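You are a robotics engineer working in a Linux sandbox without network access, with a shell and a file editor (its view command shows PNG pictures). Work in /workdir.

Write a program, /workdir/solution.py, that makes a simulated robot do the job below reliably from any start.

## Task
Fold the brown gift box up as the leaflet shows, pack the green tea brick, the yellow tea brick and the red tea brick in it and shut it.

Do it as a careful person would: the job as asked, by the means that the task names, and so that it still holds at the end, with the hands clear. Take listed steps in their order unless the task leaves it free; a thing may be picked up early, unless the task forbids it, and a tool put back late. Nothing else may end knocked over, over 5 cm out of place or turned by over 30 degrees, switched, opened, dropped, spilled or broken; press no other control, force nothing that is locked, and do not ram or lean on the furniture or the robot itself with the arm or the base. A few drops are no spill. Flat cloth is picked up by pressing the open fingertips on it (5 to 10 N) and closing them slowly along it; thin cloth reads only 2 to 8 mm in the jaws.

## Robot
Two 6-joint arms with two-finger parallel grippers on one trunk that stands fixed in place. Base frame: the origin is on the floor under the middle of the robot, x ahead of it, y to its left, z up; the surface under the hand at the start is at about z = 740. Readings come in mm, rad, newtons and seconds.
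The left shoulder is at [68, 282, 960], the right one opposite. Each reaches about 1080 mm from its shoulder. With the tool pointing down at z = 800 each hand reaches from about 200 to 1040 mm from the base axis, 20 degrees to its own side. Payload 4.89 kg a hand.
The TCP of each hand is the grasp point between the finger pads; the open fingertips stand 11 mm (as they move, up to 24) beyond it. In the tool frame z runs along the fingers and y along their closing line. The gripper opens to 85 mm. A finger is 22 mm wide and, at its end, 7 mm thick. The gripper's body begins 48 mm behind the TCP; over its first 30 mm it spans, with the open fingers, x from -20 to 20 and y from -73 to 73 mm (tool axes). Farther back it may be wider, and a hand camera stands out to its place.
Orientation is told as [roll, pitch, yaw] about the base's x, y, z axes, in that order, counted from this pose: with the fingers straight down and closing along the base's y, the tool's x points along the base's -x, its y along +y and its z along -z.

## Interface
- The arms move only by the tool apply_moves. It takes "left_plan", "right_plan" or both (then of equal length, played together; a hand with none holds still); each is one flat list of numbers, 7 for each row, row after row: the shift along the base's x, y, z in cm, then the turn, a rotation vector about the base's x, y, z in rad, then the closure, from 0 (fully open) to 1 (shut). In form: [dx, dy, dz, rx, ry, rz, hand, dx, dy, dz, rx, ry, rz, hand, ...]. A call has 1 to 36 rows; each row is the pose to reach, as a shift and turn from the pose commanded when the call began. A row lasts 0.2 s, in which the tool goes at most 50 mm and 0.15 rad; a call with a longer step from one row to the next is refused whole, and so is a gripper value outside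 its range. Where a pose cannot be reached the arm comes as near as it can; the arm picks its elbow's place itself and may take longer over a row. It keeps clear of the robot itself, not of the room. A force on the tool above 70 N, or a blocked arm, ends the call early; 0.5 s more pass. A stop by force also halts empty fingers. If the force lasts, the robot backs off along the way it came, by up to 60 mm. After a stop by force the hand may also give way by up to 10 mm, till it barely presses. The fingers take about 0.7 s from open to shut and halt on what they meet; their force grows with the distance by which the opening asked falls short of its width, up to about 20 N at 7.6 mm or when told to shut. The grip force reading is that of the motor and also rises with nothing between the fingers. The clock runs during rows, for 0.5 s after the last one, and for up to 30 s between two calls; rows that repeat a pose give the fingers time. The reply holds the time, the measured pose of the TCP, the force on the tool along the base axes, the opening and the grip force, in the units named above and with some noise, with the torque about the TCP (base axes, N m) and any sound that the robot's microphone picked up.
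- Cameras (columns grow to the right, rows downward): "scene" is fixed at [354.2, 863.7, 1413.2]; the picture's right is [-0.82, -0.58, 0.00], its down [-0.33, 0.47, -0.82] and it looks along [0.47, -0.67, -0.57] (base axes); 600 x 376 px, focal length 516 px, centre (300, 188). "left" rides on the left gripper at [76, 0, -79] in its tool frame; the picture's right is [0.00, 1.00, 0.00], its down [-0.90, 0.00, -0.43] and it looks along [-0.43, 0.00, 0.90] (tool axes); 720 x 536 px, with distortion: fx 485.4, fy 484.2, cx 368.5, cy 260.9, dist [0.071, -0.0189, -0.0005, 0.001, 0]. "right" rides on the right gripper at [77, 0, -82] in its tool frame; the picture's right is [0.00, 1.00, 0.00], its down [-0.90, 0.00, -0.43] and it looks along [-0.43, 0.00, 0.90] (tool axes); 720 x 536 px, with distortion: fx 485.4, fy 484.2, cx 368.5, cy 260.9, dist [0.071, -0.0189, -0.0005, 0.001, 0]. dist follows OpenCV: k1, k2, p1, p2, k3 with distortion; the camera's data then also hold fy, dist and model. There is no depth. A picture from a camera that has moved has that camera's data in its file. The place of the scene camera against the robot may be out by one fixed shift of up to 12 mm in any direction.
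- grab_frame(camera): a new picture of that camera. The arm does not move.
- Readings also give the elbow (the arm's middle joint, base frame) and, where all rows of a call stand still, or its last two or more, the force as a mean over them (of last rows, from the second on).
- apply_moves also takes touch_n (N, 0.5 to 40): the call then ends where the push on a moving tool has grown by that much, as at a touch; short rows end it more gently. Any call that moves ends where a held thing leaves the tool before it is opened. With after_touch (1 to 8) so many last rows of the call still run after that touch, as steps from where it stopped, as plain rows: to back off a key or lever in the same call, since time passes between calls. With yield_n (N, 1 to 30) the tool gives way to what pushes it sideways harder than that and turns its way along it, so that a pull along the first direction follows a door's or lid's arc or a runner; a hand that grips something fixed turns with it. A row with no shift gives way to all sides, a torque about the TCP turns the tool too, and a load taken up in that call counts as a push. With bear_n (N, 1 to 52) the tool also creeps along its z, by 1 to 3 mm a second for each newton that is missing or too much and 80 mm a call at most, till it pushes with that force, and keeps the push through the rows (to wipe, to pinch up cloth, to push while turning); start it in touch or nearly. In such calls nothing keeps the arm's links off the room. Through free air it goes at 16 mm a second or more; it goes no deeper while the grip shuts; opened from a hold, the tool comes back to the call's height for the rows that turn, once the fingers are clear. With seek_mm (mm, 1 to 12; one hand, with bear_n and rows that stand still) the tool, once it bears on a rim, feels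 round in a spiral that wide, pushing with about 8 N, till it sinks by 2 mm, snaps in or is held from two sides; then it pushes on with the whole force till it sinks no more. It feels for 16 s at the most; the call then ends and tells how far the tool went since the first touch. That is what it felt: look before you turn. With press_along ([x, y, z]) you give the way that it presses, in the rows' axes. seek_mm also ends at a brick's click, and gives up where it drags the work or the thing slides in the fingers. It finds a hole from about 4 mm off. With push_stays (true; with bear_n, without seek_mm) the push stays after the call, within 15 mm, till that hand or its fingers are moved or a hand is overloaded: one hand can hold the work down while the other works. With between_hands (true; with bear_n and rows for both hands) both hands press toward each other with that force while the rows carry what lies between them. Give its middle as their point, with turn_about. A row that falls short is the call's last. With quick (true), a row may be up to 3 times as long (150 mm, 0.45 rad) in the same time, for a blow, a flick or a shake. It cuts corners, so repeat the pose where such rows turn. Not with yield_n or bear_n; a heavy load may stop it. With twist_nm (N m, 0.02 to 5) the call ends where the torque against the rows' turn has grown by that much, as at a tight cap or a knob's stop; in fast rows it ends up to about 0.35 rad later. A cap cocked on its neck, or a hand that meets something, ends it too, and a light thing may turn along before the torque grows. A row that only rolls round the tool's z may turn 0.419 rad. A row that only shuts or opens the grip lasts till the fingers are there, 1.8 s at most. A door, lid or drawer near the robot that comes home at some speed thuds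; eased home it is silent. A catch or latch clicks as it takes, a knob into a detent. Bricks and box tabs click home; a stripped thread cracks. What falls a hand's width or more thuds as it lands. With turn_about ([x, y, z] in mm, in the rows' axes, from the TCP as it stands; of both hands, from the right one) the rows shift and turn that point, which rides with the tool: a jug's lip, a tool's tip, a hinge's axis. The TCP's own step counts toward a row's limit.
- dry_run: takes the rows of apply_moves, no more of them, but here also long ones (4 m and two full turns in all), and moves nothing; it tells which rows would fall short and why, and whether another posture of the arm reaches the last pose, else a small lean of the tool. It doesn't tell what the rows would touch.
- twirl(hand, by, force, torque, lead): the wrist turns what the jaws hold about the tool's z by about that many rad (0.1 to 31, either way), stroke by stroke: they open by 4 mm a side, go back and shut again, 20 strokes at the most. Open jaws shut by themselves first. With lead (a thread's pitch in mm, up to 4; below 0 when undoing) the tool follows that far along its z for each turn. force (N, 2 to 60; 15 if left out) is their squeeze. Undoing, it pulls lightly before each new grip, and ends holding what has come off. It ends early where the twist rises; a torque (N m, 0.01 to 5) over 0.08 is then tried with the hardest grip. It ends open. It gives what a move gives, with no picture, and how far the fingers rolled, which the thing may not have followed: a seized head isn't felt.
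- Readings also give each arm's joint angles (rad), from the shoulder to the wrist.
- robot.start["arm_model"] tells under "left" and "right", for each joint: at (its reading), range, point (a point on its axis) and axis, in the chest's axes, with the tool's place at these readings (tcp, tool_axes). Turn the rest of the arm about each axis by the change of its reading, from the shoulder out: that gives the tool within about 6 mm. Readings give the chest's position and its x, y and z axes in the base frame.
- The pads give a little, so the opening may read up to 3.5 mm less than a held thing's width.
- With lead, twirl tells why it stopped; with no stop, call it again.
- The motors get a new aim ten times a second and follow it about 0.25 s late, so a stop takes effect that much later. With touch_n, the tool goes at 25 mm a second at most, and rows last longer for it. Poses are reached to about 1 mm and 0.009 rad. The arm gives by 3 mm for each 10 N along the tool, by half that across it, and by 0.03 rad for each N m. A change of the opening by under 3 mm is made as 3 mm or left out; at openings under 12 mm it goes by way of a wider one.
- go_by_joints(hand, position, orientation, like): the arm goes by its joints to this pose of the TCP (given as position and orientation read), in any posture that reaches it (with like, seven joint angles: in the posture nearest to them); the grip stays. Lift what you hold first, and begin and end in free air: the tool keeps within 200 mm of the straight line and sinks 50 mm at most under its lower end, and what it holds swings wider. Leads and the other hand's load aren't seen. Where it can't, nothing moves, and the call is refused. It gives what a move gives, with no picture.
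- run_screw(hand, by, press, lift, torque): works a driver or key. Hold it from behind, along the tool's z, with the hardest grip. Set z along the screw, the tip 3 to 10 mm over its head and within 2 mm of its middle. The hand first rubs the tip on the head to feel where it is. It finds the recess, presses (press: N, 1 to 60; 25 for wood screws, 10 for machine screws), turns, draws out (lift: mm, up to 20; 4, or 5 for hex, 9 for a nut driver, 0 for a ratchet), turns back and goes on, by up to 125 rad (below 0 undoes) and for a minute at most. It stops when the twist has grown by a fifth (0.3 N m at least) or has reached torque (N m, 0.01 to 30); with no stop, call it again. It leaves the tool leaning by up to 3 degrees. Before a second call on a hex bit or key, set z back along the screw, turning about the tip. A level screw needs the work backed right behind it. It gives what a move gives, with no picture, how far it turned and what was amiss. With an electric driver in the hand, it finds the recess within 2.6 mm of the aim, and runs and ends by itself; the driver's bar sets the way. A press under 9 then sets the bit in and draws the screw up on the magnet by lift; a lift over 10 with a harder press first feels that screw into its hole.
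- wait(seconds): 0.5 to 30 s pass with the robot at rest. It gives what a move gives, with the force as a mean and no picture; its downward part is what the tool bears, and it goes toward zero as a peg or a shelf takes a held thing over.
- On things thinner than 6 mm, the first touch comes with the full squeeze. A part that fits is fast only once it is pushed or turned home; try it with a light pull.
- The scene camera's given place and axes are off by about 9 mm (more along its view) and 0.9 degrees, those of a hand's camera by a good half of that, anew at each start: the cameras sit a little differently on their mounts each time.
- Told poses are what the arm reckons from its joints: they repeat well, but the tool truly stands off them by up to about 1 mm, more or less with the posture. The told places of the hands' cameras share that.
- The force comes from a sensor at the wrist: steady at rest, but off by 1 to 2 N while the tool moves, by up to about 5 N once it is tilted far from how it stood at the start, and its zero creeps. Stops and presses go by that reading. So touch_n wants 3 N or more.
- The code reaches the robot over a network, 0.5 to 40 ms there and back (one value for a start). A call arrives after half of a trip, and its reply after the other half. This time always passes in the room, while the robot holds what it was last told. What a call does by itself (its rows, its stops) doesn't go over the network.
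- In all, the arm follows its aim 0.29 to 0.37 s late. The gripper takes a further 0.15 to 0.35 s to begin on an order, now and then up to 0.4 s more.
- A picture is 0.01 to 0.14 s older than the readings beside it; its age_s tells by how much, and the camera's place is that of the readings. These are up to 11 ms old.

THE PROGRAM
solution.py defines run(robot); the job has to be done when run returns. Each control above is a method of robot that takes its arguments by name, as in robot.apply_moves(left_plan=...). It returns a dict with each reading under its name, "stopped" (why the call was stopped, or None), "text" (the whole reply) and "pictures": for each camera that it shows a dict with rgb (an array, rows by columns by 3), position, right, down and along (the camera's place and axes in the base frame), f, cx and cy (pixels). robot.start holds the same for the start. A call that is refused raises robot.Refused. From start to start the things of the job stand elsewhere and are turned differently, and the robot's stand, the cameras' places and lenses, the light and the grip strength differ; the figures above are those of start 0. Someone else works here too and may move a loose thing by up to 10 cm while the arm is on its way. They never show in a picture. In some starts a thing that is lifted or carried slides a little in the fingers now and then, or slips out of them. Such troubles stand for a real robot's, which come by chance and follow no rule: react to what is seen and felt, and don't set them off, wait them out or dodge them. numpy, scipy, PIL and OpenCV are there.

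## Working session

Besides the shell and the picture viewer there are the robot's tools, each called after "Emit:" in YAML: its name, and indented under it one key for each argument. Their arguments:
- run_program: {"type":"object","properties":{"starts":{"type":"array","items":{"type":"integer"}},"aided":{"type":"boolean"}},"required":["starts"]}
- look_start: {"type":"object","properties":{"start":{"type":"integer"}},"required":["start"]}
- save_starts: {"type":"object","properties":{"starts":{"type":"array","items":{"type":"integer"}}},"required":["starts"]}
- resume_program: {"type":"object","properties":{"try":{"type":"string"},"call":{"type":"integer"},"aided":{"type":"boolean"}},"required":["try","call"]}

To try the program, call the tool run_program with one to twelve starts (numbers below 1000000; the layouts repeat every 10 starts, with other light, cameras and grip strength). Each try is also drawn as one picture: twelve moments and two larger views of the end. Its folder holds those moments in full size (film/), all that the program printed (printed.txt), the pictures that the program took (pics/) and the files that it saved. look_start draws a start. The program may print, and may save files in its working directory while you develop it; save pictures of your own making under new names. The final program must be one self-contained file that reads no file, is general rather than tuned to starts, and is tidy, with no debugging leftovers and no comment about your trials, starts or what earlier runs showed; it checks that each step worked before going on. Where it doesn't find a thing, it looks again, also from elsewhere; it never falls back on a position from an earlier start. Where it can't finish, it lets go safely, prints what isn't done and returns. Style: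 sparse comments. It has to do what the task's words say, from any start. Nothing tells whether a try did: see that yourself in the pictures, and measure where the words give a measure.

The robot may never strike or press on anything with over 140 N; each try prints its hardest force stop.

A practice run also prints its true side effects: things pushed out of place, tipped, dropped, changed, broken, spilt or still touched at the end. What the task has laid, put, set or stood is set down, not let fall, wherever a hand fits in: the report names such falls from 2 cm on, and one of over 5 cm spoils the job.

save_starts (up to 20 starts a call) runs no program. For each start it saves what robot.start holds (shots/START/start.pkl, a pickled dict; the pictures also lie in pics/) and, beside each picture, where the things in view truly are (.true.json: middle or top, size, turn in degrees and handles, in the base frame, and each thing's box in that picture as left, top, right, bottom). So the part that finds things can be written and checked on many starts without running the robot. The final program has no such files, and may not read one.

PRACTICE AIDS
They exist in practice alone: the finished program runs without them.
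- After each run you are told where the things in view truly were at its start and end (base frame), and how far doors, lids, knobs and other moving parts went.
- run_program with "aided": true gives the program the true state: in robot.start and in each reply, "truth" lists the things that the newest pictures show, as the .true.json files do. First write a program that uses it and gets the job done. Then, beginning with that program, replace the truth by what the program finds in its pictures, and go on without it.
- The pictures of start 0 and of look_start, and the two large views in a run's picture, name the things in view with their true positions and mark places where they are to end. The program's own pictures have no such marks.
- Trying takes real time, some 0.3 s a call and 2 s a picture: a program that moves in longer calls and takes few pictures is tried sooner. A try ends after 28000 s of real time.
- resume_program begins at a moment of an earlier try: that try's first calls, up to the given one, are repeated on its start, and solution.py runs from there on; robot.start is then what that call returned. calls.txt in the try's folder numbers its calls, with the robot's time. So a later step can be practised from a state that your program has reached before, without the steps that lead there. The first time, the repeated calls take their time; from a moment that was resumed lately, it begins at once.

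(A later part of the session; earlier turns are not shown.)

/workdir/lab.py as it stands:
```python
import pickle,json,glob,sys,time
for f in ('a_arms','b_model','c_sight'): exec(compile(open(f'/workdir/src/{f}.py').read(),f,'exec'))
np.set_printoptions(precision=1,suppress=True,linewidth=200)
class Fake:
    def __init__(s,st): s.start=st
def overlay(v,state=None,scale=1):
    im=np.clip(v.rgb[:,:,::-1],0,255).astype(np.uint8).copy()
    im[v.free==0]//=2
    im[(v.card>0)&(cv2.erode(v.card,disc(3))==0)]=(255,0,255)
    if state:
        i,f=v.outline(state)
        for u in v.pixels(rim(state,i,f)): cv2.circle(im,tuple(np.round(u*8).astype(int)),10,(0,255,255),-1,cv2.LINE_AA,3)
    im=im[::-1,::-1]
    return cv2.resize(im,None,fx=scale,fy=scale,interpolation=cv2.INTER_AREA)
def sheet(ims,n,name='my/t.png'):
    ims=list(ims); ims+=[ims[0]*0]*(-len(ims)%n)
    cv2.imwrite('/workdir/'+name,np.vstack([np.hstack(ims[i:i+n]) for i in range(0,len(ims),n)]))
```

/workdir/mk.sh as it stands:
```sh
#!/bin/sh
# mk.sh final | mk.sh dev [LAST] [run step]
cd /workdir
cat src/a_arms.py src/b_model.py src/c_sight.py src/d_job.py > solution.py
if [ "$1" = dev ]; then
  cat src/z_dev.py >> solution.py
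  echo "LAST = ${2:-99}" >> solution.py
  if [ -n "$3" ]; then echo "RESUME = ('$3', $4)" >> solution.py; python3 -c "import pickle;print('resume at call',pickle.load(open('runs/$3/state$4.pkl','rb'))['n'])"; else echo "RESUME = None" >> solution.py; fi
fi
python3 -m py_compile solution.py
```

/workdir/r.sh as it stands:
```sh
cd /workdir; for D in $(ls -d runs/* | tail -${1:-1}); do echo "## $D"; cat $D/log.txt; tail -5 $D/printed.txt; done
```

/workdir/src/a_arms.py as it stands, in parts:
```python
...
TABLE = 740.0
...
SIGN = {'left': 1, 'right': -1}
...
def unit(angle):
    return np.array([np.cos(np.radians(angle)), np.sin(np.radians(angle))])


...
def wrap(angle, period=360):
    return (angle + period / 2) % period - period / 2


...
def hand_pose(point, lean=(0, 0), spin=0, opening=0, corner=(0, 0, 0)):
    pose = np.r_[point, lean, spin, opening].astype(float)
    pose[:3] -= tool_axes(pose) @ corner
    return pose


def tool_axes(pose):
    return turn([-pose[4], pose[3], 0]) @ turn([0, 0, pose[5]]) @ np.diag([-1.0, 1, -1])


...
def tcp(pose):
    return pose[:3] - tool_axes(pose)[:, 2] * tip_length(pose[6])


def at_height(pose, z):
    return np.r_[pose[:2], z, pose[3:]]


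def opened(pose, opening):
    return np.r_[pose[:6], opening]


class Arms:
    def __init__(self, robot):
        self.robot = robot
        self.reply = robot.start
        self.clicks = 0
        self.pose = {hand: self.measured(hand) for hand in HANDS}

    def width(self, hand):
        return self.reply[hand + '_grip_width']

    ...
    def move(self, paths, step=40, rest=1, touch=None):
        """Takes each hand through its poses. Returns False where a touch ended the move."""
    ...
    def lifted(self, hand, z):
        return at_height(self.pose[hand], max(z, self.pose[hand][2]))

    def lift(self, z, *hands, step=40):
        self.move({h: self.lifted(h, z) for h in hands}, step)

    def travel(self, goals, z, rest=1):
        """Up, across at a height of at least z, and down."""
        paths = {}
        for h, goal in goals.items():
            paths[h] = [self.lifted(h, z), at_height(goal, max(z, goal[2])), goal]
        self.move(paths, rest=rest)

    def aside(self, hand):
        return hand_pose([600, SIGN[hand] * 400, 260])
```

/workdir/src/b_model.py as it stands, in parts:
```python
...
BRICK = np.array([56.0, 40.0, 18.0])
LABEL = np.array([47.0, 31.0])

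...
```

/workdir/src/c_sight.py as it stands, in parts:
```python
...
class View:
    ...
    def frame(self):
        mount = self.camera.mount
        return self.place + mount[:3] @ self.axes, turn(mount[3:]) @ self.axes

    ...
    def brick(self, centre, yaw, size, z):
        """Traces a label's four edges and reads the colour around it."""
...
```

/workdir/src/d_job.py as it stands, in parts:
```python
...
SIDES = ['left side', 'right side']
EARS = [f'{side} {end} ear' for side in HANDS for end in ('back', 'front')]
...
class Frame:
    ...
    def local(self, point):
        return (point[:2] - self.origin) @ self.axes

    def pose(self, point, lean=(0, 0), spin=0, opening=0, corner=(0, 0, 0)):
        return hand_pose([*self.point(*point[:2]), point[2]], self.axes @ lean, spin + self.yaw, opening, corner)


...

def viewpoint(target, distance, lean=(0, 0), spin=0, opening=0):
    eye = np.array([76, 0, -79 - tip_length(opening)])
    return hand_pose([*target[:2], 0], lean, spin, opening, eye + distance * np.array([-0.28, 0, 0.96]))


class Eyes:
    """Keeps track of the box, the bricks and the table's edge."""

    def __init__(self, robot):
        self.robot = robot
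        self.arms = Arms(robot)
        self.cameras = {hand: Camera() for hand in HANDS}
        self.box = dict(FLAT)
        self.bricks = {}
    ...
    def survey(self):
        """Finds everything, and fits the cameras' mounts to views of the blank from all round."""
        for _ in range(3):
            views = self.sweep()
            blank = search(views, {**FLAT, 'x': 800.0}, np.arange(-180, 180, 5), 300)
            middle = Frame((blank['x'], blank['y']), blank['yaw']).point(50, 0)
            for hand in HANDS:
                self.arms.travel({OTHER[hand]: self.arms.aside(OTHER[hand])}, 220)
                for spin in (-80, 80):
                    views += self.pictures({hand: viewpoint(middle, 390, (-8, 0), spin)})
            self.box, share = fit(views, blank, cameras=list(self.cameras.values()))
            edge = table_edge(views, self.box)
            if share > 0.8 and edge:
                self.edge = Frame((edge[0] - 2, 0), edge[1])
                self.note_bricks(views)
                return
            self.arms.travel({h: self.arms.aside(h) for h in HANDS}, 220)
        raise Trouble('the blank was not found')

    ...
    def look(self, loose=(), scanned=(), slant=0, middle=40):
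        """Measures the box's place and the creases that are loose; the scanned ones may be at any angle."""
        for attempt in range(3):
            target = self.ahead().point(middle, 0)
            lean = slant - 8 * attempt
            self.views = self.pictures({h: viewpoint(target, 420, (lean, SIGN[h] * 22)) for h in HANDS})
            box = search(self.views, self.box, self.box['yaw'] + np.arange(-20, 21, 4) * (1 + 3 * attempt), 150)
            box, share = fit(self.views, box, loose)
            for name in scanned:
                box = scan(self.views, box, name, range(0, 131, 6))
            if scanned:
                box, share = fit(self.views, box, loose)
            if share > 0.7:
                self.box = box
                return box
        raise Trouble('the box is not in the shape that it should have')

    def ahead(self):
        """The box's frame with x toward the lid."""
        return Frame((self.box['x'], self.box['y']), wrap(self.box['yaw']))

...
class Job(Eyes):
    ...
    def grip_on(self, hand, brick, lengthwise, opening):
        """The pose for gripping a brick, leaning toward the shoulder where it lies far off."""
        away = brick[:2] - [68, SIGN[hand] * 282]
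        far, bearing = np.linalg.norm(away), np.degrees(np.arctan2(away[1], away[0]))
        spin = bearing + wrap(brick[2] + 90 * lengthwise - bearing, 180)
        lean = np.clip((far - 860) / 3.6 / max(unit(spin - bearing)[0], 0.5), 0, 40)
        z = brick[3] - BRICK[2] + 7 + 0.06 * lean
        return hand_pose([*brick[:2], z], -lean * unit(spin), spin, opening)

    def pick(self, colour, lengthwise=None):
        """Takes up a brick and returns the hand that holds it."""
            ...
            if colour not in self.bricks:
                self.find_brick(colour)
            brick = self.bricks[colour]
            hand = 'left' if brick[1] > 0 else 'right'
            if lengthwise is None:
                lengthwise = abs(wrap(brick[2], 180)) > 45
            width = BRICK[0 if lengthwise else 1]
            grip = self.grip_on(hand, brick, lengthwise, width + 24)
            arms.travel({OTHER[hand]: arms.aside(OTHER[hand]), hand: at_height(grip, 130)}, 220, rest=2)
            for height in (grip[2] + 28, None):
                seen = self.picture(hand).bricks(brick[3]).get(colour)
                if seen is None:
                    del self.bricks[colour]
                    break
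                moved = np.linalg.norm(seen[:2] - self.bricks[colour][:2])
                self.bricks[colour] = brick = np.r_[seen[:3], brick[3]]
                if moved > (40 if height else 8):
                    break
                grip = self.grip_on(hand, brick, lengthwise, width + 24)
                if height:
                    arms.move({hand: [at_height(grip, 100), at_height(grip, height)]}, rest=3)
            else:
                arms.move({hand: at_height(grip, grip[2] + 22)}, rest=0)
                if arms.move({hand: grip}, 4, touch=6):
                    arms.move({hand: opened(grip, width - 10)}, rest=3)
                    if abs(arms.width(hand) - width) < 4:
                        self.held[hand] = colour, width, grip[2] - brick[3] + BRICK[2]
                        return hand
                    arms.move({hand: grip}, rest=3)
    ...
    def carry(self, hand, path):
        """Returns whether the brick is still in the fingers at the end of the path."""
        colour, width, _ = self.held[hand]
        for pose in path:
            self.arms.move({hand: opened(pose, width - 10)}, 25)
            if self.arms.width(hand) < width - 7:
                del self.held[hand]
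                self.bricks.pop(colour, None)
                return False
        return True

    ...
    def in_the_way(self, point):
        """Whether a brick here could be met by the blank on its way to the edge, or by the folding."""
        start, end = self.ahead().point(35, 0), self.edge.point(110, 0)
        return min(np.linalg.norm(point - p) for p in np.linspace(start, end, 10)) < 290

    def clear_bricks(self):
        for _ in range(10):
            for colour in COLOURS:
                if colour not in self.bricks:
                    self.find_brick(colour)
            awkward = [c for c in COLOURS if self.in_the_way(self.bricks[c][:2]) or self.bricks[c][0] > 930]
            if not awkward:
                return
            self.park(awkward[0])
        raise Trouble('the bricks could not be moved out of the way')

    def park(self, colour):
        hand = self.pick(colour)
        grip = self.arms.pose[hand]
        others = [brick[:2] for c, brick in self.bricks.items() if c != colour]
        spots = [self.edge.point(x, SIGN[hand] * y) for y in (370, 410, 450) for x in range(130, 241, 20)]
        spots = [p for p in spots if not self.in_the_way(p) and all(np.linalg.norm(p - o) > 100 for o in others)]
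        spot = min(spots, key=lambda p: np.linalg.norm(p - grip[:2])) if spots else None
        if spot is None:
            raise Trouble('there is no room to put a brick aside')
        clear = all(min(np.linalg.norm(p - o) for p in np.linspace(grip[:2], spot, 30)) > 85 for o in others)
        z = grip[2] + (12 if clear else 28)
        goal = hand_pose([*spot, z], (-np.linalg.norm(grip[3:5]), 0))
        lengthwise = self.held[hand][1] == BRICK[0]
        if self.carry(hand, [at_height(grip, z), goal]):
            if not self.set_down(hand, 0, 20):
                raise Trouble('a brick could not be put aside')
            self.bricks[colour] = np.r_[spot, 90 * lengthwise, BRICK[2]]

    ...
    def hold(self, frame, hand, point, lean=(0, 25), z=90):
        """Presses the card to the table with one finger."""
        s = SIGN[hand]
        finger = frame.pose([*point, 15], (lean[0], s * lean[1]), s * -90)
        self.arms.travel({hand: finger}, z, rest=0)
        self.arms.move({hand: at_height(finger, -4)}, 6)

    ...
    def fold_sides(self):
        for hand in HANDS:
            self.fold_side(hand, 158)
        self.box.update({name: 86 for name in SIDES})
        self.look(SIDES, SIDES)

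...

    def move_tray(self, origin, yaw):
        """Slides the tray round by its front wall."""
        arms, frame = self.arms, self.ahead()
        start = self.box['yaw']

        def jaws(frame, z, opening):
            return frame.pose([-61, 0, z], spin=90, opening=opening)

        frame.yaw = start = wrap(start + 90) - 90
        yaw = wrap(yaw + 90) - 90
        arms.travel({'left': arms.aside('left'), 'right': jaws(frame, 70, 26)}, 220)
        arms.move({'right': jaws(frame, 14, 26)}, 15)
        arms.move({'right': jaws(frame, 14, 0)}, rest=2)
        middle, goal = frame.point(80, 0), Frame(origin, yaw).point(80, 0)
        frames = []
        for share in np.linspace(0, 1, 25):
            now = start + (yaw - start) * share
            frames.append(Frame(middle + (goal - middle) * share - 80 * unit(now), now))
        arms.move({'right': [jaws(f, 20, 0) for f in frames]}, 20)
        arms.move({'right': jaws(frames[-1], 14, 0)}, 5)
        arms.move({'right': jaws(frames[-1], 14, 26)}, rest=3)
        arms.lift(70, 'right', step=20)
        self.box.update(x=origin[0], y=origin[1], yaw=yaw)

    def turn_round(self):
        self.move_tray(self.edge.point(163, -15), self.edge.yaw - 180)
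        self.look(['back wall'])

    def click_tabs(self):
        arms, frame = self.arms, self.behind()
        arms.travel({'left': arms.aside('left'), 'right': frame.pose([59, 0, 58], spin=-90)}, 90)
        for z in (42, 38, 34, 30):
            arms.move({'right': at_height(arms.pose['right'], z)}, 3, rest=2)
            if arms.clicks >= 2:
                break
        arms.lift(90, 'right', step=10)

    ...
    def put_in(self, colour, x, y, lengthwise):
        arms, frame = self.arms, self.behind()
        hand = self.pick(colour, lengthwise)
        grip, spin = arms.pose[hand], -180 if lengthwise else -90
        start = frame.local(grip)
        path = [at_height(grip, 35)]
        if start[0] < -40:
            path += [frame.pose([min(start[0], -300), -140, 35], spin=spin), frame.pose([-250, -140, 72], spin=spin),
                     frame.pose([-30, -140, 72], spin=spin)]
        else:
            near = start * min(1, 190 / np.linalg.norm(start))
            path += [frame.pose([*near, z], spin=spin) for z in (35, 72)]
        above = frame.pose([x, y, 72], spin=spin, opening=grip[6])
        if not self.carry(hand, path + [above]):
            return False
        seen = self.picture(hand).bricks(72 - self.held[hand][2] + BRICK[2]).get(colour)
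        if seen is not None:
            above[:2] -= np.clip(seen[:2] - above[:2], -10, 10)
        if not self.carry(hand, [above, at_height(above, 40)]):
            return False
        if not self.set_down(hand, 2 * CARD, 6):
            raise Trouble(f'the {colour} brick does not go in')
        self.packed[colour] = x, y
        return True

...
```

Emit:
run_program:
  starts: [6]
  aided: true

```text
start 6: the program ran to its end; ended at 514 s after 164 calls; force stops 0; side effects: gift box front is still touched; gift box inner is still touched; picture: runs/032_start6/film.png
truly, at the start (base frame, mm): brown gift box middle [846.0, 55.0, 741.0], turned 59.0 degrees; tea brick middle [735.0, -181.0, 749.0], turned -124.0 degrees; brown gift box inside top [845.0, 56.0, 743.0], turned 59.0 degrees; tea brick middle [932.0, -279.0, 749.0], turned 35.0 degrees; tea brick middle [912.0, 314.0, 749.0], turned 12.0 degrees; brown gift box left side middle [789.0, -38.0, 741.0], turned to 0.0 degrees (shut 90.0, open 0.0); brown gift box left back ear middle [716.0, 7.0, 741.0], turned to 0.0 degrees (shut 90.0, open 0.0); brown gift box left front ear middle [865.0, -84.0, 741.0], turned to -0.0 degrees (shut 90.0, open 0.0); brown gift box lid flap middle [637.0, 183.0, 741.0], turned to -0.0 degrees (shut 90.0, open 0.0); brown gift box left lid wing middle [649.0, 60.0, 741.0], turned to 0.0 degrees (shut 90.0, open 0.0); brown gift box right lid wing middle [752.0, 229.0, 741.0], turned to 0.0 degrees (shut 90.0, open 0.0); brown gift box lid middle [703.0, 143.0, 741.0], turned to -0.0 degrees (shut 90.0, open 0.0); brown gift box back wall middle [772.0, 101.0, 741.0], turned to -0.0 degrees (shut 90.0, open 0.0); brown gift box front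 wall middle [920.0, 10.0, 741.0], turned to -0.0 degrees (shut 90.0, open 0.0); brown gift box right back ear middle [829.0, 193.0, 741.0], turned to 0.0 degrees (shut 90.0, open 0.0); brown gift box wall top middle [942.0, -3.0, 741.0], turned to -0.0 degrees (shut 90.0, open 0.0)
truly, at the end (base frame, mm): brown gift box middle [790.0, 67.0, 746.0], turned 164.0 degrees; tea brick middle [807.0, -370.0, 749.0], turned -90.0 degrees; brown gift box inside top [790.0, 66.0, 748.0], turned 164.0 degrees; tea brick middle [905.0, -409.0, 749.0], turned 0.0 degrees; tea brick middle [904.0, 371.0, 749.0], turned 0.0 degrees; brown gift box wall top middle [807.0, 125.0, 793.0], turned to 78.8 degrees (shut 90.0, open 0.0); brown gift box inner wall middle [806.0, 123.0, 771.0], turned to 101.6 degrees (shut 90.0, open 0.0); brown gift box front wall middle [808.0, 129.0, 770.0], turned to 89.6 degrees (shut 90.0, open 0.0); brown gift box left front ear middle [863.0, 110.0, 770.0], turned to 89.6 degrees (shut 90.0, open 0.0); brown gift box right side middle [707.0, 91.0, 769.0], turned to 89.7 degrees (shut 90.0, open 0.0); brown gift box left side middle [874.0, 43.0, 769.0], turned to 89.6 degrees (shut 90.0, open 0.0); brown gift box right back ear middle [715.0, 25.0, 768.0], turned to 88.4 degrees (shut 90.0, open 0.0); brown gift box left back ear middle [832.0, -9.0, 768.0], turned to 87.9 degrees (shut 90.0, open 0.0); brown gift box back wall middle [767.0, -16.0, 745.0], turned to -0.5 degrees (shut 90.0, open 0.0); brown gift box lid middle [744.0, -94.0, 744.0], turned to 0.0 degrees (shut 90.0, open 0.0); brown gift box right lid wing middle [649.0, -70.0, 743.0], turned to 0.1 degrees (shut 90.0, open 0.0)
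truly, parts that move: brown gift box left side turns from 90 (shut) to 0 (open) degrees: 0 at the start, 0 to 145.2 on the way, 89.6 at the end; brown gift box left back ear turns from 90 (shut) to 0 (open) degrees: 0 at the start, -25.9 to 147.8 on the way, 87.9 at the end; brown gift box left front ear turns from 90 (shut) to 0 (open) degrees: -0 at the start, -25.9 to 131.6 on the way, 89.6 at the end; brown gift box lid flap turns from 90 (shut) to 0 (open) degrees: -0 at the start, -0 to -0 on the way, 0 at the end; brown gift box left lid wing turns from 90 (shut) to 0 (open) degrees: 0 at the start, 0 to 0.1 on the way, 0.1 at the end; brown gift box right lid wing turns from 90 (shut) to 0 (open) degrees: 0 at the start, 0 to 0.1 on the way, 0.1 at the end; brown gift box lid turns from 90 (shut) to 0 (open) degrees: -0 at the start, -0 to -0 on the way, 0 at the end; brown gift box back wall turns from 90 (shut) to 0 (open) degrees: -0 at the start, -0.5 to -0 on the way, -0.5 at the end
```

```bash
cd /workdir; sh r.sh
```

```text
## runs/032_start6
== 0 survey from call 0
  [16] fit q0.99 [845.4  54.8 148.7] err[-0.6 -0.2 -0.3]  [-1.5 -0.1  2.6  0.2  0.2 -0.4] [ 0.3  2.7  3.1  0.2 -0.6  0. ]
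== 1 clear_bricks from call 16 edge 674.4 0.1
== 2 line_up from call 52
  [59] fit q0.99 [809.7 -35.  101. ] err[-0.3 -1.  -0. ] 
  [66] fit q0.99 [780.4 -36.5  60. ] err[-1.6 -1.5  0. ] 
  [73] fit q0.97 [756.1 -11.2  16.9] err[-0.9 -0.2 -0.1] 
  [80] fit q0.98 [708.   -3.3   4.1] err[ 0.  -0.3  0.1] 
  [87] fit q0.99 [700.7  -1.1   1.2] err[-0.3 -1.1  0.2] 
  [94] fit q0.99 [698.9  -0.1   0.4] err[-0.1 -1.1  0.4] 
== 3 fold_sides from call 94
  [111] fit q0.75 [701.7   0.6   0.3] err[-0.3  0.6  0.3] LS=88 RS=85 | LBE=-12 LFE=-12 LS=87 RBE=-12 RFE=-12 RS=87
== 4 fold_ears from call 111
  [138] fit q0.97 [704.3  -0.    0.4] err[-0.7 -0.   0.4] LS=84 RS=83 LBE=90 LFE=77 RBE=91 RFE=72 | LBE=88 LFE=78 LS=83 RBE=89 RFE=74 RS=84
== 5 fold_front from call 138
  [160] fit q0.91 [704.6  -0.6   0.4] err[-0.4 -0.6  0.4] FW=89 WT=87 | FW=90 IW=101 LBE=88 LFE=90 LS=90 RBE=88 RFE=90 RS=90 WT=78
== 6 turn_round from call 160
  [164] TEXT ['right hand out of reach, approached as far as the arm can: row 30 (row 30: joint 3 at its end (1 is at the shoulder); short by 6.0 mm and 0.035 rad)']
FAILED 164 Trouble('a pose was out of reach') move:135 < move_tray:875 < turn_round:882 < run:1150
```

```bash
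cd /workdir; cat > kin.py <<'E'
from lab import *
st=pickle.load(open('shots/6/start.pkl','rb')); M=st['arm_model']
def fk(h,q):
    m=M[h]; R=np.eye(3); t=np.zeros(3); pts=[]
    for j,a in zip(m['joints'],q):
        A=Rotation.from_rotvec(np.array(j['axis'])*(a-j['at'])).as_matrix(); p=np.array(j['point'])
        pts.append(R@p+t); t=t+R@(p-A@p); R=R@A
    return R@np.array(m['tcp'])+t+st['chest position'],R@np.array(m['tool_axes']).T,np.array(pts)+st['chest position']
def ik(h,pose,q0=None):
    J=M[h]['joints']; q0=np.array([j['at'] for j in J]) if q0 is None else q0
    lo,hi=np.array([j['range'] for j in J],float).T; hi=np.maximum(hi,lo+1e-6)
    P=tcp(pose)+[0,0,TABLE]; A=tool_axes(pose)
    def f(q):
        p,R,_=fk(h,q); return np.r_[p-P,200*Rotation.from_matrix(R@A.T).as_rotvec()]
    r=least_squares(f,np.clip(q0,lo+1e-8,hi-1e-8),bounds=(lo,hi),max_nfev=40); return r.x,np.linalg.norm(r.fun)
if __name__=='__main__':
    for j in M['right']['joints']: print(j)
    print(M['right']['tcp'],M['right']['tool_axes'])
    for lean in ((0,0),(-10,0),(-20,0),(0,-15),(0,-35),(20,0)):
        o=[]
        for y in (-400,-200,-100,0,100,200):
            a,b=500,1300
            while b-a>4:
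                m=(a+b)/2; q,e=ik('right',hand_pose([m,y,12],lean,0)); a,b=(m,b) if e<.3 else (a,m)
            o.append(int(a))
        print(lean,o)
E
python3 kin.py
```

```text
Traceback (most recent call last):
  File "/workdir/kin.py", line 17, in <module>
    for j in M['right']['joints']: print(j)
             ~~~~~~~~~~^^^^^^^^^^
KeyError: 'joints'
```

```bash
cd /workdir; python3 -c "
import pickle
st=pickle.load(open('shots/6/start.pkl','rb')); print(st['arm_model']['right'])"
```

```text
{'at': [0.13631, 0.33231, 0.0, 1.60675, 1.93924, 1.57097, 0.13631], 'range': [[-2.96706, 2.96706], [-1.65806, 1.95477], [0.0, 0.0], [0.03491, 2.86234], [-1.15192, 4.76475], [-2.96706, 2.96706], [-3.05433, 3.05433]], 'point': [[60.0, -420.0, 0.0], [41.2, -283.3, 0.0], [41.2, -283.3, 0.0], [196.4, -394.2, 401.8], [558.7, -344.5, 260.6], [541.5, -218.7, 260.6], [640.5, -205.1, 160.6]], 'axis': [[0.0, 0.0, 1.0], [-0.1359, 0.9907, 0.0], [0.0, 0.0, 0.0], [-0.1359, 0.9907, 0.0], [0.1359, -0.9907, 0.0], [-0.9907, -0.1359, -0.0002], [0.0002, -0.0001, -1.0]], 'slides': [False, False, False, False, False, False, False], 'tcp': [640.6, -205.1, 18.6], 'tool_axes': [[-1.0, 0.0, -0.0002], [0.0, 1.0, -0.0001], [0.0002, -0.0001, -1.0]]}
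```

```bash
cd /workdir; cat > kin.py <<'E'
from lab import *
st=pickle.load(open('shots/6/start.pkl','rb')); M=st['arm_model']
def fk(h,q):
    m=M[h]; R=np.eye(3); t=np.zeros(3); pts=[]
    for ax,at,p,a in zip(m['axis'],m['at'],m['point'],q):
        A=Rotation.from_rotvec(np.array(ax)*(a-at)).as_matrix(); p=np.array(p)
        pts.append(R@p+t); t=t+R@(p-A@p); R=R@A
    return R@np.array(m['tcp'])+t+st['chest position'],R@np.array(m['tool_axes']).T,np.array(pts)+st['chest position']
def ik(h,pose,q0=None):
    q0=np.array(M[h]['at']) if q0 is None else q0
    lo,hi=np.array(M[h]['range'],float).T; hi=np.maximum(hi,lo+1e-6)
    P=tcp(pose)+[0,0,TABLE]; A=tool_axes(pose)
    def f(q):
        p,R,_=fk(h,q); return np.r_[p-P,200*Rotation.from_matrix(R@A.T).as_rotvec()]
    r=least_squares(f,np.clip(q0,lo+1e-8,hi-1e-8),bounds=(lo,hi),max_nfev=40); return r.x,np.linalg.norm(r.fun)
if __name__=='__main__':
    for lean,z in (((0,0),12),((0,0),220),((-10,0),12),((-20,0),12),((-35,0),12),((0,-15),12),((0,-35),12),((0,-25),235),((20,0),12),((15,-15),0)):
        o=[]
        for y in (-400,-200,-100,0,100,200):
            a,b=500,1300
            while b-a>4:
                m=(a+b)/2; q,e=ik('right',hand_pose([m,y,z],lean,0)); a,b=(m,b) if e<.3 else (a,m)
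            o.append(int(a))
        print(lean,z,o)
E
python3 kin.py
```

```text
(0, 0) 12 [500, 500, 500, 628, 550, 500]
(0, 0) 220 [553, 559, 637, 543, 500, 500]
(-10, 0) 12 [500, 500, 500, 500, 500, 500]
(-20, 0) 12 [500, 500, 500, 500, 531, 503]
(-35, 0) 12 [500, 500, 500, 500, 700, 500]
(0, -15) 12 [500, 500, 500, 500, 500, 556]
(0, -35) 12 [700, 500, 500, 500, 500, 500]
(0, -25) 235 [646, 500, 500, 500, 606, 500]
(20, 0) 12 [500, 515, 556, 518, 500, 500]
(15, -15) 0 [500, 500, 500, 500, 534, 500]
```

```bash
cd /workdir; python3 - <<'E'
s=open('kin.py').read()
a=s.index('def ik'); b=s.index("if __name__")
s=s[:a]+'''def ik(h,pose,q0=None):
    k=[0,1,3,4,5,6]; q0=np.array(M[h]['at'])[k] if q0 is None else q0
    lo,hi=np.array(M[h]['range'],float)[k].T
    P=tcp(pose)+[0,0,TABLE]; A=tool_axes(pose)
    def f(q):
        p,R,_=fk(h,np.insert(q,2,0)); return np.r_[p-P,200*Rotation.from_matrix(R@A.T).as_rotvec()]
    r=least_squares(f,np.clip(q0,lo+1e-8,hi-1e-8),bounds=(lo,hi),max_nfev=60); return r.x,np.linalg.norm(r.fun)
'''+s[b:]
open('kin.py','w').write(s)
E
python3 kin.py
```

```text
(0, 0) 12 [984, 956, 925, 881, 825, 743]
(0, 0) 220 [940, 912, 881, 834, 771, 687]
(-10, 0) 12 [1028, 1003, 971, 928, 868, 790]
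(-20, 0) 12 [1071, 1043, 1012, 968, 912, 834]
(-35, 0) 12 [1118, 1090, 1062, 1018, 959, 881]
(0, -15) 12 [981, 971, 950, 915, 865, 803]
(0, -35) 12 [975, 984, 968, 946, 909, 856]
(0, -25) 235 [934, 937, 921, 893, 850, 790]
(20, 0) 12 [884, 859, 828, 784, 725, 646]
(15, -15) 0 [909, 900, 878, 843, 796, 734]
```

```bash
cd /workdir; sed -n '/^\[5[3-6]\]/p;/^\[9[5-9]\]/p;/^\[10[0-8]\]/p;/^\[13[9]\]/p;/^\[1[45][0-9]\]/p' runs/032_start6/full.txt | cut -c1-190; grep bricks runs/032_start6/full.txt | cut -c1-170
```

```text
[53] l:[122 -41  15] F[ 0.8 -1.1  0.7] r:[-51  40  15] F[-0.  1.  0.] box[ 0 -1] 0  
[54] l:[122 -41   4] F[ 1.7 -0.6  6.7] r:[-51  40   4] F[1.1 1.3 5.6] box[ 0 -1] 0  
[55] l:[ 21 -17   4] F[ 3.2 -3.   6.4] r:[ 26 173   5] F[-2.9 -0.8  5.6] box[-17  94] -48  
[56] l:[ 21 -16  20] F[ 1.1 -1.  -0.1] r:[ 27 173  20] F[ 0.3  0.9 -1.2] box[-16  94] -48  
[95] l:[-49 160  84] F[-0.3  2.9  1.6] box[0 1] -0  
[96] r:[  8 -10  15] F[-0.3 -1.1 -0.2] box[0 1] -0  
[97] r:[  8 -10   7] F[-7.4 -2.5 22.6] box[0 1] -0  
[98] l:[-49  67  16] F[-4.6 11.1 16.2] r:[  9 -10   7] F[-3.1 -2.9 22.1] box[1 0] 1  LBE=-20 LFE=-20 LS=144
[99] l:[-49  66  16] F[-1.   7.4 14.6] r:[ 10 -11   7] F[-0.7 -5.2 21.7] box[ 2 -1] 1  LBE=-26 LFE=-26 LS=145
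[100] l:[-50 140  84] F[-0.9  3.   0.8] r:[ 10 -11   7] F[-1.5 -5.1 22.4] box[ 2 -1] 1  LBE=-12 LFE=-12 LS=87
[101] r:[  8 -10  90] F[-0.4 -1.3 -0.5] box[1 0] 1  LBE=-12 LFE=-12 LS=87
[102] r:[ -49 -159   84] F[-0.5 -1.7 -0.1] box[1 0] 1  LBE=-12 LFE=-12 LS=87
[103] l:[ 8 10 15] F[-0.8  2.7  0.9] box[1 0] 1  LBE=-12 LFE=-12 LS=87
[104] l:[ 8 10  6] F[-5.7  3.  22.2] box[1 0] 1  LBE=-12 LFE=-12 LS=87
[105] l:[ 9 11  7] F[-2.8  5.5 20.9] r:[-50 -68  17] F[ -5.9 -12.8  13.6] box[2 0] 1  LBE=-12 LFE=-12 LS=87 RBE=-21 RFE=-21 RS=144
[106] l:[11 12  6] F[ 1.5  6.9 20. ] r:[-49 -66  16] F[-3.2 -7.4 13.2] box[4 1] -0  LBE=-12 LFE=-12 LS=87 RBE=-26 RFE=-26 RS=145
[107] l:[11 11  6] F[ 0.7  6.4 21. ] r:[ -50 -139   84] F[-0.5 -1.6 -1.2] box[4 1] -0  LBE=-12 LFE=-12 LS=87 RBE=-12 RFE=-12 RS=87
[108] l:[ 9 10 90] F[-0.3  2.2 -0.1] box[3 0] -0  LBE=-12 LFE=-12 LS=87 RBE=-12 RFE=-12 RS=87
[139] r:[-199    0   84] F[ 0.8 -0.3 -0.2] box[1 0] -0  LBE=88 LFE=78 LS=83 RBE=89 RFE=74 RS=84
[140] l:[46  0 15] F[-0.1  0.6 -0.5] box[1 0] -0  LBE=88 LFE=78 LS=83 RBE=89 RFE=74 RS=84
[141] l:[46  0  4] F[-4.2  1.6 16.4] box[1 0] -0  LBE=88 LFE=78 LS=83 RBE=89 RFE=74 RS=84
[142] l:[46  0  4] F[-2.4  1.3 16.2] r:[-82   0  73] F[-0.6 -0.4 -1. ] box[2 0] -0  FW=79 IW=5 LBE=88 LFE=87 LS=80 RBE=88 RFE=87 RS=78 WT=6
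[143] l:[47  0  4] F[-1.3  1.1 15.4] r:[-75   0  86] F[-0.5 -0.1  2.5] box[2 0] -0  FW=81 IW=4 LBE=88 LFE=88 LS=80 RBE=88 RFE=87 RS=78 WT=5
[144] l:[47  0  4] F[-1.2  1.1 14.5] r:[-36   0  68] F[-0.5 -0.5  4.4] box[2 0] -0  FW=93 IW=13 LBE=88 LFE=107 LS=79 RBE=88 RFE=104 RS=78 WT=37
[145] l:[47  0  4] F[-0.3  1.1 13.8] r:[-30   0  51] F[-1.1 -1.4 10.5] box[2 0] -0  FW=92 IW=24 LBE=88 LFE=108 LS=84 RBE=88 RFE=108 RS=84 WT=64
[146] l:[47  0  4] F[-1.1  0.9 14.6] r:[-37   0  30] F[ 7.1  1.8 10.7] box[2 0] -0  FW=90 IW=48 LBE=88 LFE=90 LS=90 RBE=88 RFE=90 RS=90 WT=99
[147] l:[46  0  4] F[-2.7  1.  14.8] r:[-38   0  28] F[4.8 0.5 7.9] box[2 0] -0  FW=88 IW=52 LBE=88 LFE=90 LS=90 RBE=88 RFE=90 RS=90 WT=98
[148] l:[47  0  4] F[-2.4  1.  15.3] r:[-140    0   90] F[ 1.6 -0.1 -0.8] box[2 0] -0  FW=53 IW=29 LBE=88 LFE=85 LS=87 RBE=88 RFE=85 RS=87 WT=58
[149] l:[47  0  4] F[-2.7  0.5 14.7] r:[-78   0  42] F[ 1.2 -0.5  0.1] w70.4 box[2 0] -0  FW=53 IW=29 LBE=88 LFE=85 LS=87 RBE=88 RFE=85 RS=87 WT=61
[150] l:[47  0  4] F[ 0.9  0.5 15.9] r:[-51   0   7] F[3.2 0.7 0.8] w27.5 box[2 0] -0  FW=88 IW=58 LBE=88 LFE=90 LS=90 RBE=88 RFE=90 RS=90 WT=97
[151] l:[47  0  4] F[ 0.3  0.7 15.5] r:[-52   0   6] F[ 6.4 -0.   0.3] w24.4 box[2 0] -0  FW=89 IW=65 LBE=88 LFE=90 LS=90 RBE=88 RFE=90 RS=90 WT=94
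[152] l:[47  0  4] F[ 0.6  0.7 15.7] r:[-55   1   6] F[-1.4  0.   1.7] w18.0 box[2 0] -0  FW=89 IW=90 LBE=88 LFE=90 LS=90 RBE=88 RFE=90 RS=90 WT=78
[153] l:[47  0  4] F[ 1.   0.7 15.4] r:[-58   1   7] F[-1.9 -0.9  0.8] w10.3 box[2 0] -0  FW=90 IW=108 LBE=88 LFE=90 LS=90 RBE=88 RFE=90 RS=90 WT=70
[154] l:[47  0  5] F[-2.7  0.9 18.9] r:[-59   0   6] F[ 7.5  1.9 -2.5] w10.3 box[2 0] -0 1 FW=90 IW=110 LBE=88 LFE=90 LS=90 RBE=88 RFE=90 RS=90 WT=70
[155] l:[47  0  4] F[-1.8  0.6 15.9] r:[-60   0   7] F[ 3.1  1.4 -3.1] w9.2 box[2 0] -0  FW=90 IW=107 LBE=88 LFE=90 LS=90 RBE=88 RFE=90 RS=90 WT=73
[156] l:[47  0  4] F[-1.3  0.4 15.6] r:[-60   0   8] F[ 0.6 -0.  -0.8] w24.0 box[2 0] -0  FW=90 IW=101 LBE=88 LFE=90 LS=90 RBE=88 RFE=90 RS=90 WT=78
[157] l:[45  0 90] F[-0.3  0.6 -0.9] r:[-61   0  89] F[ 0.7  0.1 -0.9] w24.0 box[1 0] -0  FW=90 IW=101 LBE=88 LFE=90 LS=90 RBE=88 RFE=90 RS=90 WT=78
[158] l:[  0 113 279] F[-0.3  1.4  0.6] r:[  -2 -112  279] F[-0.3 -1.  -1. ] box[1 0] -0  FW=90 IW=101 LBE=88 LFE=90 LS=90 RBE=88 RFE=90 RS=90 WT=78
  [16] bricks z18 red[909.  312.8  11.7   5.6] err[ -3.   -1.2  -0.3 -12.4] 
  [16] bricks z18 green[ 733.6 -181.4   56.7   15.3] err[-1.4 -0.4  0.7 -2.7] 
  [16] bricks z18 red[909.6 313.   11.7   6.4] err[ -2.4  -1.   -0.3 -11.6] 
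  [16] bricks z18 yellow[ 930.8 -278.8   35.8    3.7] err[ -1.2   0.2   0.8 -14.3] 
  [16] bricks z18 green[ 734.5 -181.9   56.8    9.2] err[-0.5 -0.9  0.8 -8.8] 
  [16] bricks z18 red[909.  311.7  11.1   9.2] err[-3.  -2.3 -0.9 -8.8] 
  [16] bricks z18 green[ 734.2 -179.    57.3    0.4] err[ -0.8   2.    1.3 -17.6] 
  [16] bricks z18 
== 1 clear_bricks from call 16 edge 674.4 0.1
  [18] bricks z18 green[ 733.  -181.8   56.7   11.2] err[-2.  -0.8  0.7 -6.8] 
  [20] bricks z18 green[ 732.7 -181.9   56.7   13.1] err[-2.3 -0.9  0.7 -4.9] 
  [30] bricks z18 yellow[ 932.3 -280.3   35.7   10.4] err[ 0.3 -1.3  0.7 -7.6] 
  [32] bricks z18 yellow[ 932.2 -280.7   35.7   12.7] err[ 0.2 -1.7  0.7 -5.3] 
  [42] bricks z18 red[911.5 313.9  11.9  10.8] err[-0.5 -0.1 -0.1 -7.2] 
  [44] bricks z18 red[911.6 314.5  11.8  13.3] err[-0.4  0.5 -0.2 -4.7] 
```

```bash
cd /workdir/src; cat > ../ed.py <<'E'
import sys
def sub(f,*pairs):
    p='/workdir/src/'+f; s=open(p).read()
    for a,b in zip(pairs[::2],pairs[1::2]):
        if s.count(a)!=1: print('!!',s.count(a),repr(a[:70])); continue
        s=s.replace(a,b)
    open(p,'w').write(s)
def between(f,start,end,new):
    p='/workdir/src/'+f; s=open(p).read(); a=s.index(start); b=s.index(end,a+1)
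    open(p,'w').write(s[:a]+new+s[b:])
E
cd /workdir; python3 - <<'E'
from ed import *
sub('b_model.py','[47.0, 31.0]','[46.3, 28.7]')
sub('a_arms.py','''class Arms:
''','''def reachable(hand, pose):
    wrist = pose[:3] - 265 * tool_axes(pose)[:, 2]
    return np.linalg.norm(wrist - [60, SIGN[hand] * 420, 960 - TABLE]) < 910


def first_reachable(hand, poses):
    poses = list(poses)
    return next((pose for pose in poses if reachable(hand, pose)), poses[-1])


def eased(hand, pose):
    """The pose, leaning toward the robot as far as its reach asks for."""
    return first_reachable(hand, (pose - np.r_[0, 0, 0, lean, 0, 0, 0] for lean in range(0, 41, 3)))


class Arms:
''','''        return at_height(self.pose[hand], max(z, self.pose[hand][2]))''','''        pose = self.pose[hand]
        return pose if pose[2] >= z else eased(hand, at_height(pose, z))''',
'at_height(goal, max(z, goal[2])), goal]','eased(h, at_height(goal, max(z, goal[2]))), goal]')
between('d_job.py','def viewpoint','class Eyes','''def viewpoint(hand, target, distance, lean, spin=0):
    """The pose from which the camera has the target in the part of its picture that the fingers leave free."""
    sighted = np.array([76, 0, -103]) + distance * np.array([-0.28, 0, 0.96])
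    return first_reachable(hand, (hand_pose([*target, 0], (lean[0] - more, lean[1]), spin, corner=sighted)
                                  for more in range(0, 41, 4)))


''')
sub('d_job.py','viewpoint(middle, 390','viewpoint(hand, middle, 390','viewpoint(target, 420','viewpoint(h, target, 420',
'''        away = brick[:2] - [68, SIGN[hand] * 282]
        far, bearing = np.linalg.norm(away), np.degrees(np.arctan2(away[1], away[0]))
        spin = bearing + wrap(brick[2] + 90 * lengthwise - bearing, 180)
        lean = np.clip((far - 860) / 3.6 / max(unit(spin - bearing)[0], 0.5), 0, 40)
        z = brick[3] - BRICK[2] + 7 + 0.06 * lean
        return hand_pose([*brick[:2], z], -lean * unit(spin), spin, opening)
''','''        spin = wrap(brick[2] + 90 * lengthwise, 180)
        grip = first_reachable(hand, (hand_pose([*brick[:2], 50], -lean * unit(spin), spin, opening)
                                      for lean in range(0, 41, 4)))
        return at_height(grip, brick[3] - BRICK[2] + 7 + 0.06 * np.linalg.norm(grip[3:5]))
''',
'hand: at_height(grip, 130)}, 220','hand: eased(hand, at_height(grip, 130))}, 220',
'[at_height(grip, 100), at_height(grip, height)]','[eased(hand, at_height(grip, 80)), at_height(grip, height)]',
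'self.arms.move({hand: opened(pose, width - 10)}, 25)','self.arms.move({hand: opened(eased(hand, pose), width - 10)}, 25)',
'''            self.park(awkward[0])''','''            self.park(self.pick(awkward[0]))''',
'''    def park(self, colour):
        hand = self.pick(colour)
        grip = self.arms.pose[hand]
''','''    def park(self, hand):
        colour, grip = self.held[hand][0], self.arms.pose[hand]
''',
'''if not self.in_the_way(p) and all(np.linalg.norm(p - o) > 100 for o in others)]''','''if not self.in_the_way(p) and reachable(hand, hand_pose([*p, 130]))
                 and all(np.linalg.norm(p - o) > 100 for o in others)]''',
'''        finger = frame.pose([*point, 15], (lean[0], s * lean[1]), s * -90)''','''        finger = eased(hand, frame.pose([*point, 15], (lean[0], s * lean[1]), s * -90))''',
'''        self.look(SIDES, SIDES)''','''        self.box.update({name: -12 for name in EARS})
        self.look(SIDES + EARS, SIDES)''',
'''self.edge.point(163, -15), self.edge.yaw - 180)''','''self.edge.point(163, 15 + max(0, self.edge.origin[0] - 675)), self.edge.yaw - 180)''',
''''right': frame.pose([59, 0, 58], spin=-90)}, 90)''',''''right': eased('right', frame.pose([59, 0, 58], spin=-90))}, 90)''',
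'''        start = frame.local(grip)
        path = [at_height(grip, 35)]
        if start[0] < -40:
            path += [frame.pose([min(start[0], -300), -140, 35], spin=spin), frame.pose([-250, -140, 72], spin=spin),
                     frame.pose([-30, -140, 72], spin=spin)]
''','''        if grip[3:5].any():
            self.park(hand)
            return False
        start = frame.local(grip)
        path = [at_height(grip, 35)]
        if start[0] < -40:
            path += [frame.pose(p, spin=spin) for p in ((min(start[0], -300), -140, 35), (-250, -140, 60),
                                                        (-110, -135, 100), (x, y, 85))]
''')
between('d_job.py','    def move_tray','    def turn_round','''    def move_tray(self, origin, yaw):
        """Slides the tray round by its front wall."""
        arms, start = self.arms, self.ahead()
        start.yaw = yaw + wrap(start.yaw - yaw + 45) - 45 if start.yaw < yaw else yaw + wrap(start.yaw - yaw - 45) + 45
        middle, goal = start.point(80, 0), Frame(origin, yaw).point(80, 0)
        frames = [Frame(point - 80 * unit(angle), angle)
                  for point, angle in zip(np.linspace(middle, goal, 25), np.linspace(start.yaw, yaw, 25))]

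        def jaws(frame, z, opening):
            return frame.pose([-61, 0, z], (0, -lean), 90, opening)

        for lean in range(0, 36, 5):
            if all(reachable('left', jaws(frame, 70, 0)) for frame in frames):
                break
        arms.travel({'right': arms.aside('right')}, 220)
        arms.travel({'left': jaws(start, 70, 26)}, 220)
        arms.move({'left': jaws(start, 14, 26)}, 15)
        arms.move({'left': jaws(start, 14, 0)}, rest=2)
        arms.move({'left': [jaws(frame, 20, 0) for frame in frames]}, 20)
        arms.move({'left': jaws(frames[-1], 14, 0)}, 5)
        arms.move({'left': jaws(frames[-1], 14, 26)}, rest=3)
        arms.lift(70, 'left', step=20)
        self.box.update(x=origin[0], y=origin[1], yaw=yaw)

''')
sub('d_job.py','''        start.yaw = yaw + wrap(start.yaw - yaw + 45) - 45 if start.yaw < yaw else yaw + wrap(start.yaw - yaw - 45) + 45
''','''        start.yaw = wrap(start.yaw + 90) - 90
''')
E
sh mk.sh dev 99 032_start6 6
```

```text
resume at call 160
```

Emit:
resume_program:
  try: "032_start6"
  call: 160
  aided: true

```text
start 6: the program ran to its end; ended at 969 s after 165 calls; force stops 0; side effects: none; picture: runs/033_start6/film.png
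truly, at the start (base frame, mm): brown gift box middle [846.0, 55.0, 741.0], turned 59.0 degrees; tea brick middle [735.0, -181.0, 749.0], turned -124.0 degrees; brown gift box inside top [845.0, 56.0, 743.0], turned 59.0 degrees; tea brick middle [932.0, -279.0, 749.0], turned 35.0 degrees; tea brick middle [912.0, 314.0, 749.0], turned 12.0 degrees; brown gift box left side middle [789.0, -38.0, 741.0], turned to 0.0 degrees (shut 90.0, open 0.0); brown gift box left back ear middle [716.0, 7.0, 741.0], turned to 0.0 degrees (shut 90.0, open 0.0); brown gift box left front ear middle [865.0, -84.0, 741.0], turned to -0.0 degrees (shut 90.0, open 0.0); brown gift box lid flap middle [637.0, 183.0, 741.0], turned to -0.0 degrees (shut 90.0, open 0.0); brown gift box left lid wing middle [649.0, 60.0, 741.0], turned to 0.0 degrees (shut 90.0, open 0.0); brown gift box right lid wing middle [752.0, 229.0, 741.0], turned to 0.0 degrees (shut 90.0, open 0.0); brown gift box lid middle [703.0, 143.0, 741.0], turned to -0.0 degrees (shut 90.0, open 0.0); brown gift box back wall middle [772.0, 101.0, 741.0], turned to -0.0 degrees (shut 90.0, open 0.0); brown gift box front wall middle [920.0, 10.0, 741.0], turned to -0.0 degrees (shut 90.0, open 0.0); brown gift box right back ear middle [829.0, 193.0, 741.0], turned to 0.0 degrees (shut 90.0, open 0.0); brown gift box wall top middle [942.0, -3.0, 741.0], turned to -0.0 degrees (shut 90.0, open 0.0)
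truly, at the end (base frame, mm): brown gift box middle [773.0, 5.0, 741.0], turned 176.0 degrees; brown gift box right front ear middle [719.0, 70.0, 764.0], turned to 89.6 degrees (shut 90.0, open 0.0); brown gift box right back ear middle [708.0, -51.0, 764.0], turned to 89.4 degrees (shut 90.0, open 0.0); brown gift box right lid wing middle [691.0, 6.0, 769.0], turned to 91.5 degrees (shut 90.0, open 0.0); brown gift box right side middle [686.0, 11.0, 764.0], turned to 89.6 degrees (shut 90.0, open 0.0); brown gift box wall top middle [777.0, 66.0, 787.0], turned to 81.0 degrees (shut 90.0, open 0.0); brown gift box back wall middle [768.0, -60.0, 764.0], turned to 87.2 degrees (shut 90.0, open 0.0); brown gift box lid flap middle [776.0, 58.0, 768.0], turned to 86.4 degrees (shut 90.0, open 0.0); brown gift box inner wall middle [776.0, 63.0, 765.0], turned to 98.0 degrees (shut 90.0, open 0.0); brown gift box front wall middle [777.0, 70.0, 764.0], turned to 89.4 degrees (shut 90.0, open 0.0); brown gift box lid middle [772.0, -2.0, 786.0], turned to 93.1 degrees (shut 90.0, open 0.0); brown gift box left side middle [859.0, 0.0, 764.0], turned to 89.5 degrees (shut 90.0, open 0.0)
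truly, parts that move: brown gift box left side turns from 90 (shut) to 0 (open) degrees: 0 at the start, 0 to 145.2 on the way, 89.5 at the end; brown gift box left back ear turns from 90 (shut) to 0 (open) degrees: 0 at the start, -25.9 to 147.8 on the way, 89.4 at the end; brown gift box left front ear turns from 90 (shut) to 0 (open) degrees: -0 at the start, -25.9 to 131.6 on the way, 89.6 at the end; brown gift box lid flap turns from 90 (shut) to 0 (open) degrees: -0 at the start, -0 to 102.7 on the way, 86.4 at the end; brown gift box left lid wing turns from 90 (shut) to 0 (open) degrees: 0 at the start, 0 to 147.5 on the way, 87.6 at the end; brown gift box right lid wing turns from 90 (shut) to 0 (open) degrees: 0 at the start, 0 to 155.3 on the way, 91.5 at the end; brown gift box lid turns from 90 (shut) to 0 (open) degrees: -0 at the start, -1.3 to 93.1 on the way, 93.1 at the end; brown gift box back wall turns from 90 (shut) to 0 (open) degrees: -0 at the start, -0.5 to 90.6 on the way, 87.2 at the end
```

```bash
cd /workdir; sh r.sh
```

```text
## runs/033_start6
== 6 turn_round from call 160
  [172] fit q0.88 [ 837.3   13.3 -179.3] err[-0.7  0.3  0.7] BW=0 | FW=90? IW=100 LBE=88 LFE=90 LS=90 RBE=88 RFE=90 RS=90 WT=79
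== 7 click_tabs from call 172
  [174] TEXT ['heard: click, click']
== 8 raise_back from call 175
== 9 fold_lid from call 185
  [204] fit q0.86 [ 839.    13.6 -179.2] err[-1.  -0.4 -0.2] LW=90 RW=98 FL=60 BW=7 tilt=-0 | BW=6 FW=89? IW=98? LBE=88 LFE=90? LW=88 LS=90 FL=58 RBE=88 RFE=90 RW=93 RS=90 WT=81
== 10 stand_lid from call 204
  [214] fit q0.89 [ 840.1   13.8 -178.9] err[-0.9 -0.2  0.1] LW=88 RW=96 FL=60 BW=46 LID=2 | BW=46 FW=89? IW=98? LBE=88 LFE=90? LW=88 LS=90 LID=1 FL=58 RBE=89 RFE=90 RW=93 RS=90 WT=81
== 11 turn_sideways from call 214
  [225] fit q0.99 [778.8   0.1 -89.4] err[-1.2  0.1  0.6] LW=88 RW=94 FL=58 BW=43 LID=4 | BW=46 FW=89 IW=98 LBE=88? LFE=90? LW=88 LS=90? FL=58 RBE=88 RFE=90 RW=93 RS=90 WT=81
== 12 pack from call 225
  [247] fit q0.98 [777.4   0.3 -89.7] err[-1.6 -0.7  0.3] BW=43 FL=58 | BW=46 FW=89 IW=98 LBE=88? LFE=90? LW=88 LS=90? FL=58 RBE=88 RFE=90 RW=93 RS=90 WT=81
  [269] fit q1.00 [771.1   0.6 -93.3] err[-0.9 -0.4  0.7] BW=43 FL=58 | BW=46 FW=89 IW=98 LBE=88? LFE=90? LW=88 LS=90? FL=58 RBE=88 RFE=90 RW=93 RS=90 WT=81
  [277] STOP stopped in row 3 (left hand): the held thing left the tool; the commanded pose is now the measured one
  [299] STOP stopped in row 9 (left hand): the force on the tool changed by as much as was asked; the commanded pose now li
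  [304] fit q1.00 [770.7   0.5 -93.4] err[-1.3 -0.5  0.6] BW=43 FL=58 | BW=46 FW=89 IW=98 LBE=88? LFE=90? LW=88 LS=90? FL=58 RBE=88 RFE=90 RW=93 RS=90 WT=81
== 13 shut from call 304
  [325] fit q0.86 [771.4   5.3 -93.6] err[-1.6  0.3  0.4] BW=87 LID=92 | BW=87 FW=89 IW=98 LBE=89 LFE=90? LW=88? LS=90? LID=93 FL=86 RBE=89 RFE=90 RW=92 RS=90 WT=81
END 325 576s BW=87 FW=89 IW=98 LBE=89 LFE=90? LW=88? LS=90? LID=93 FL=86 RBE=89 RFE=90 RW=92 RS=90 WT=81
```

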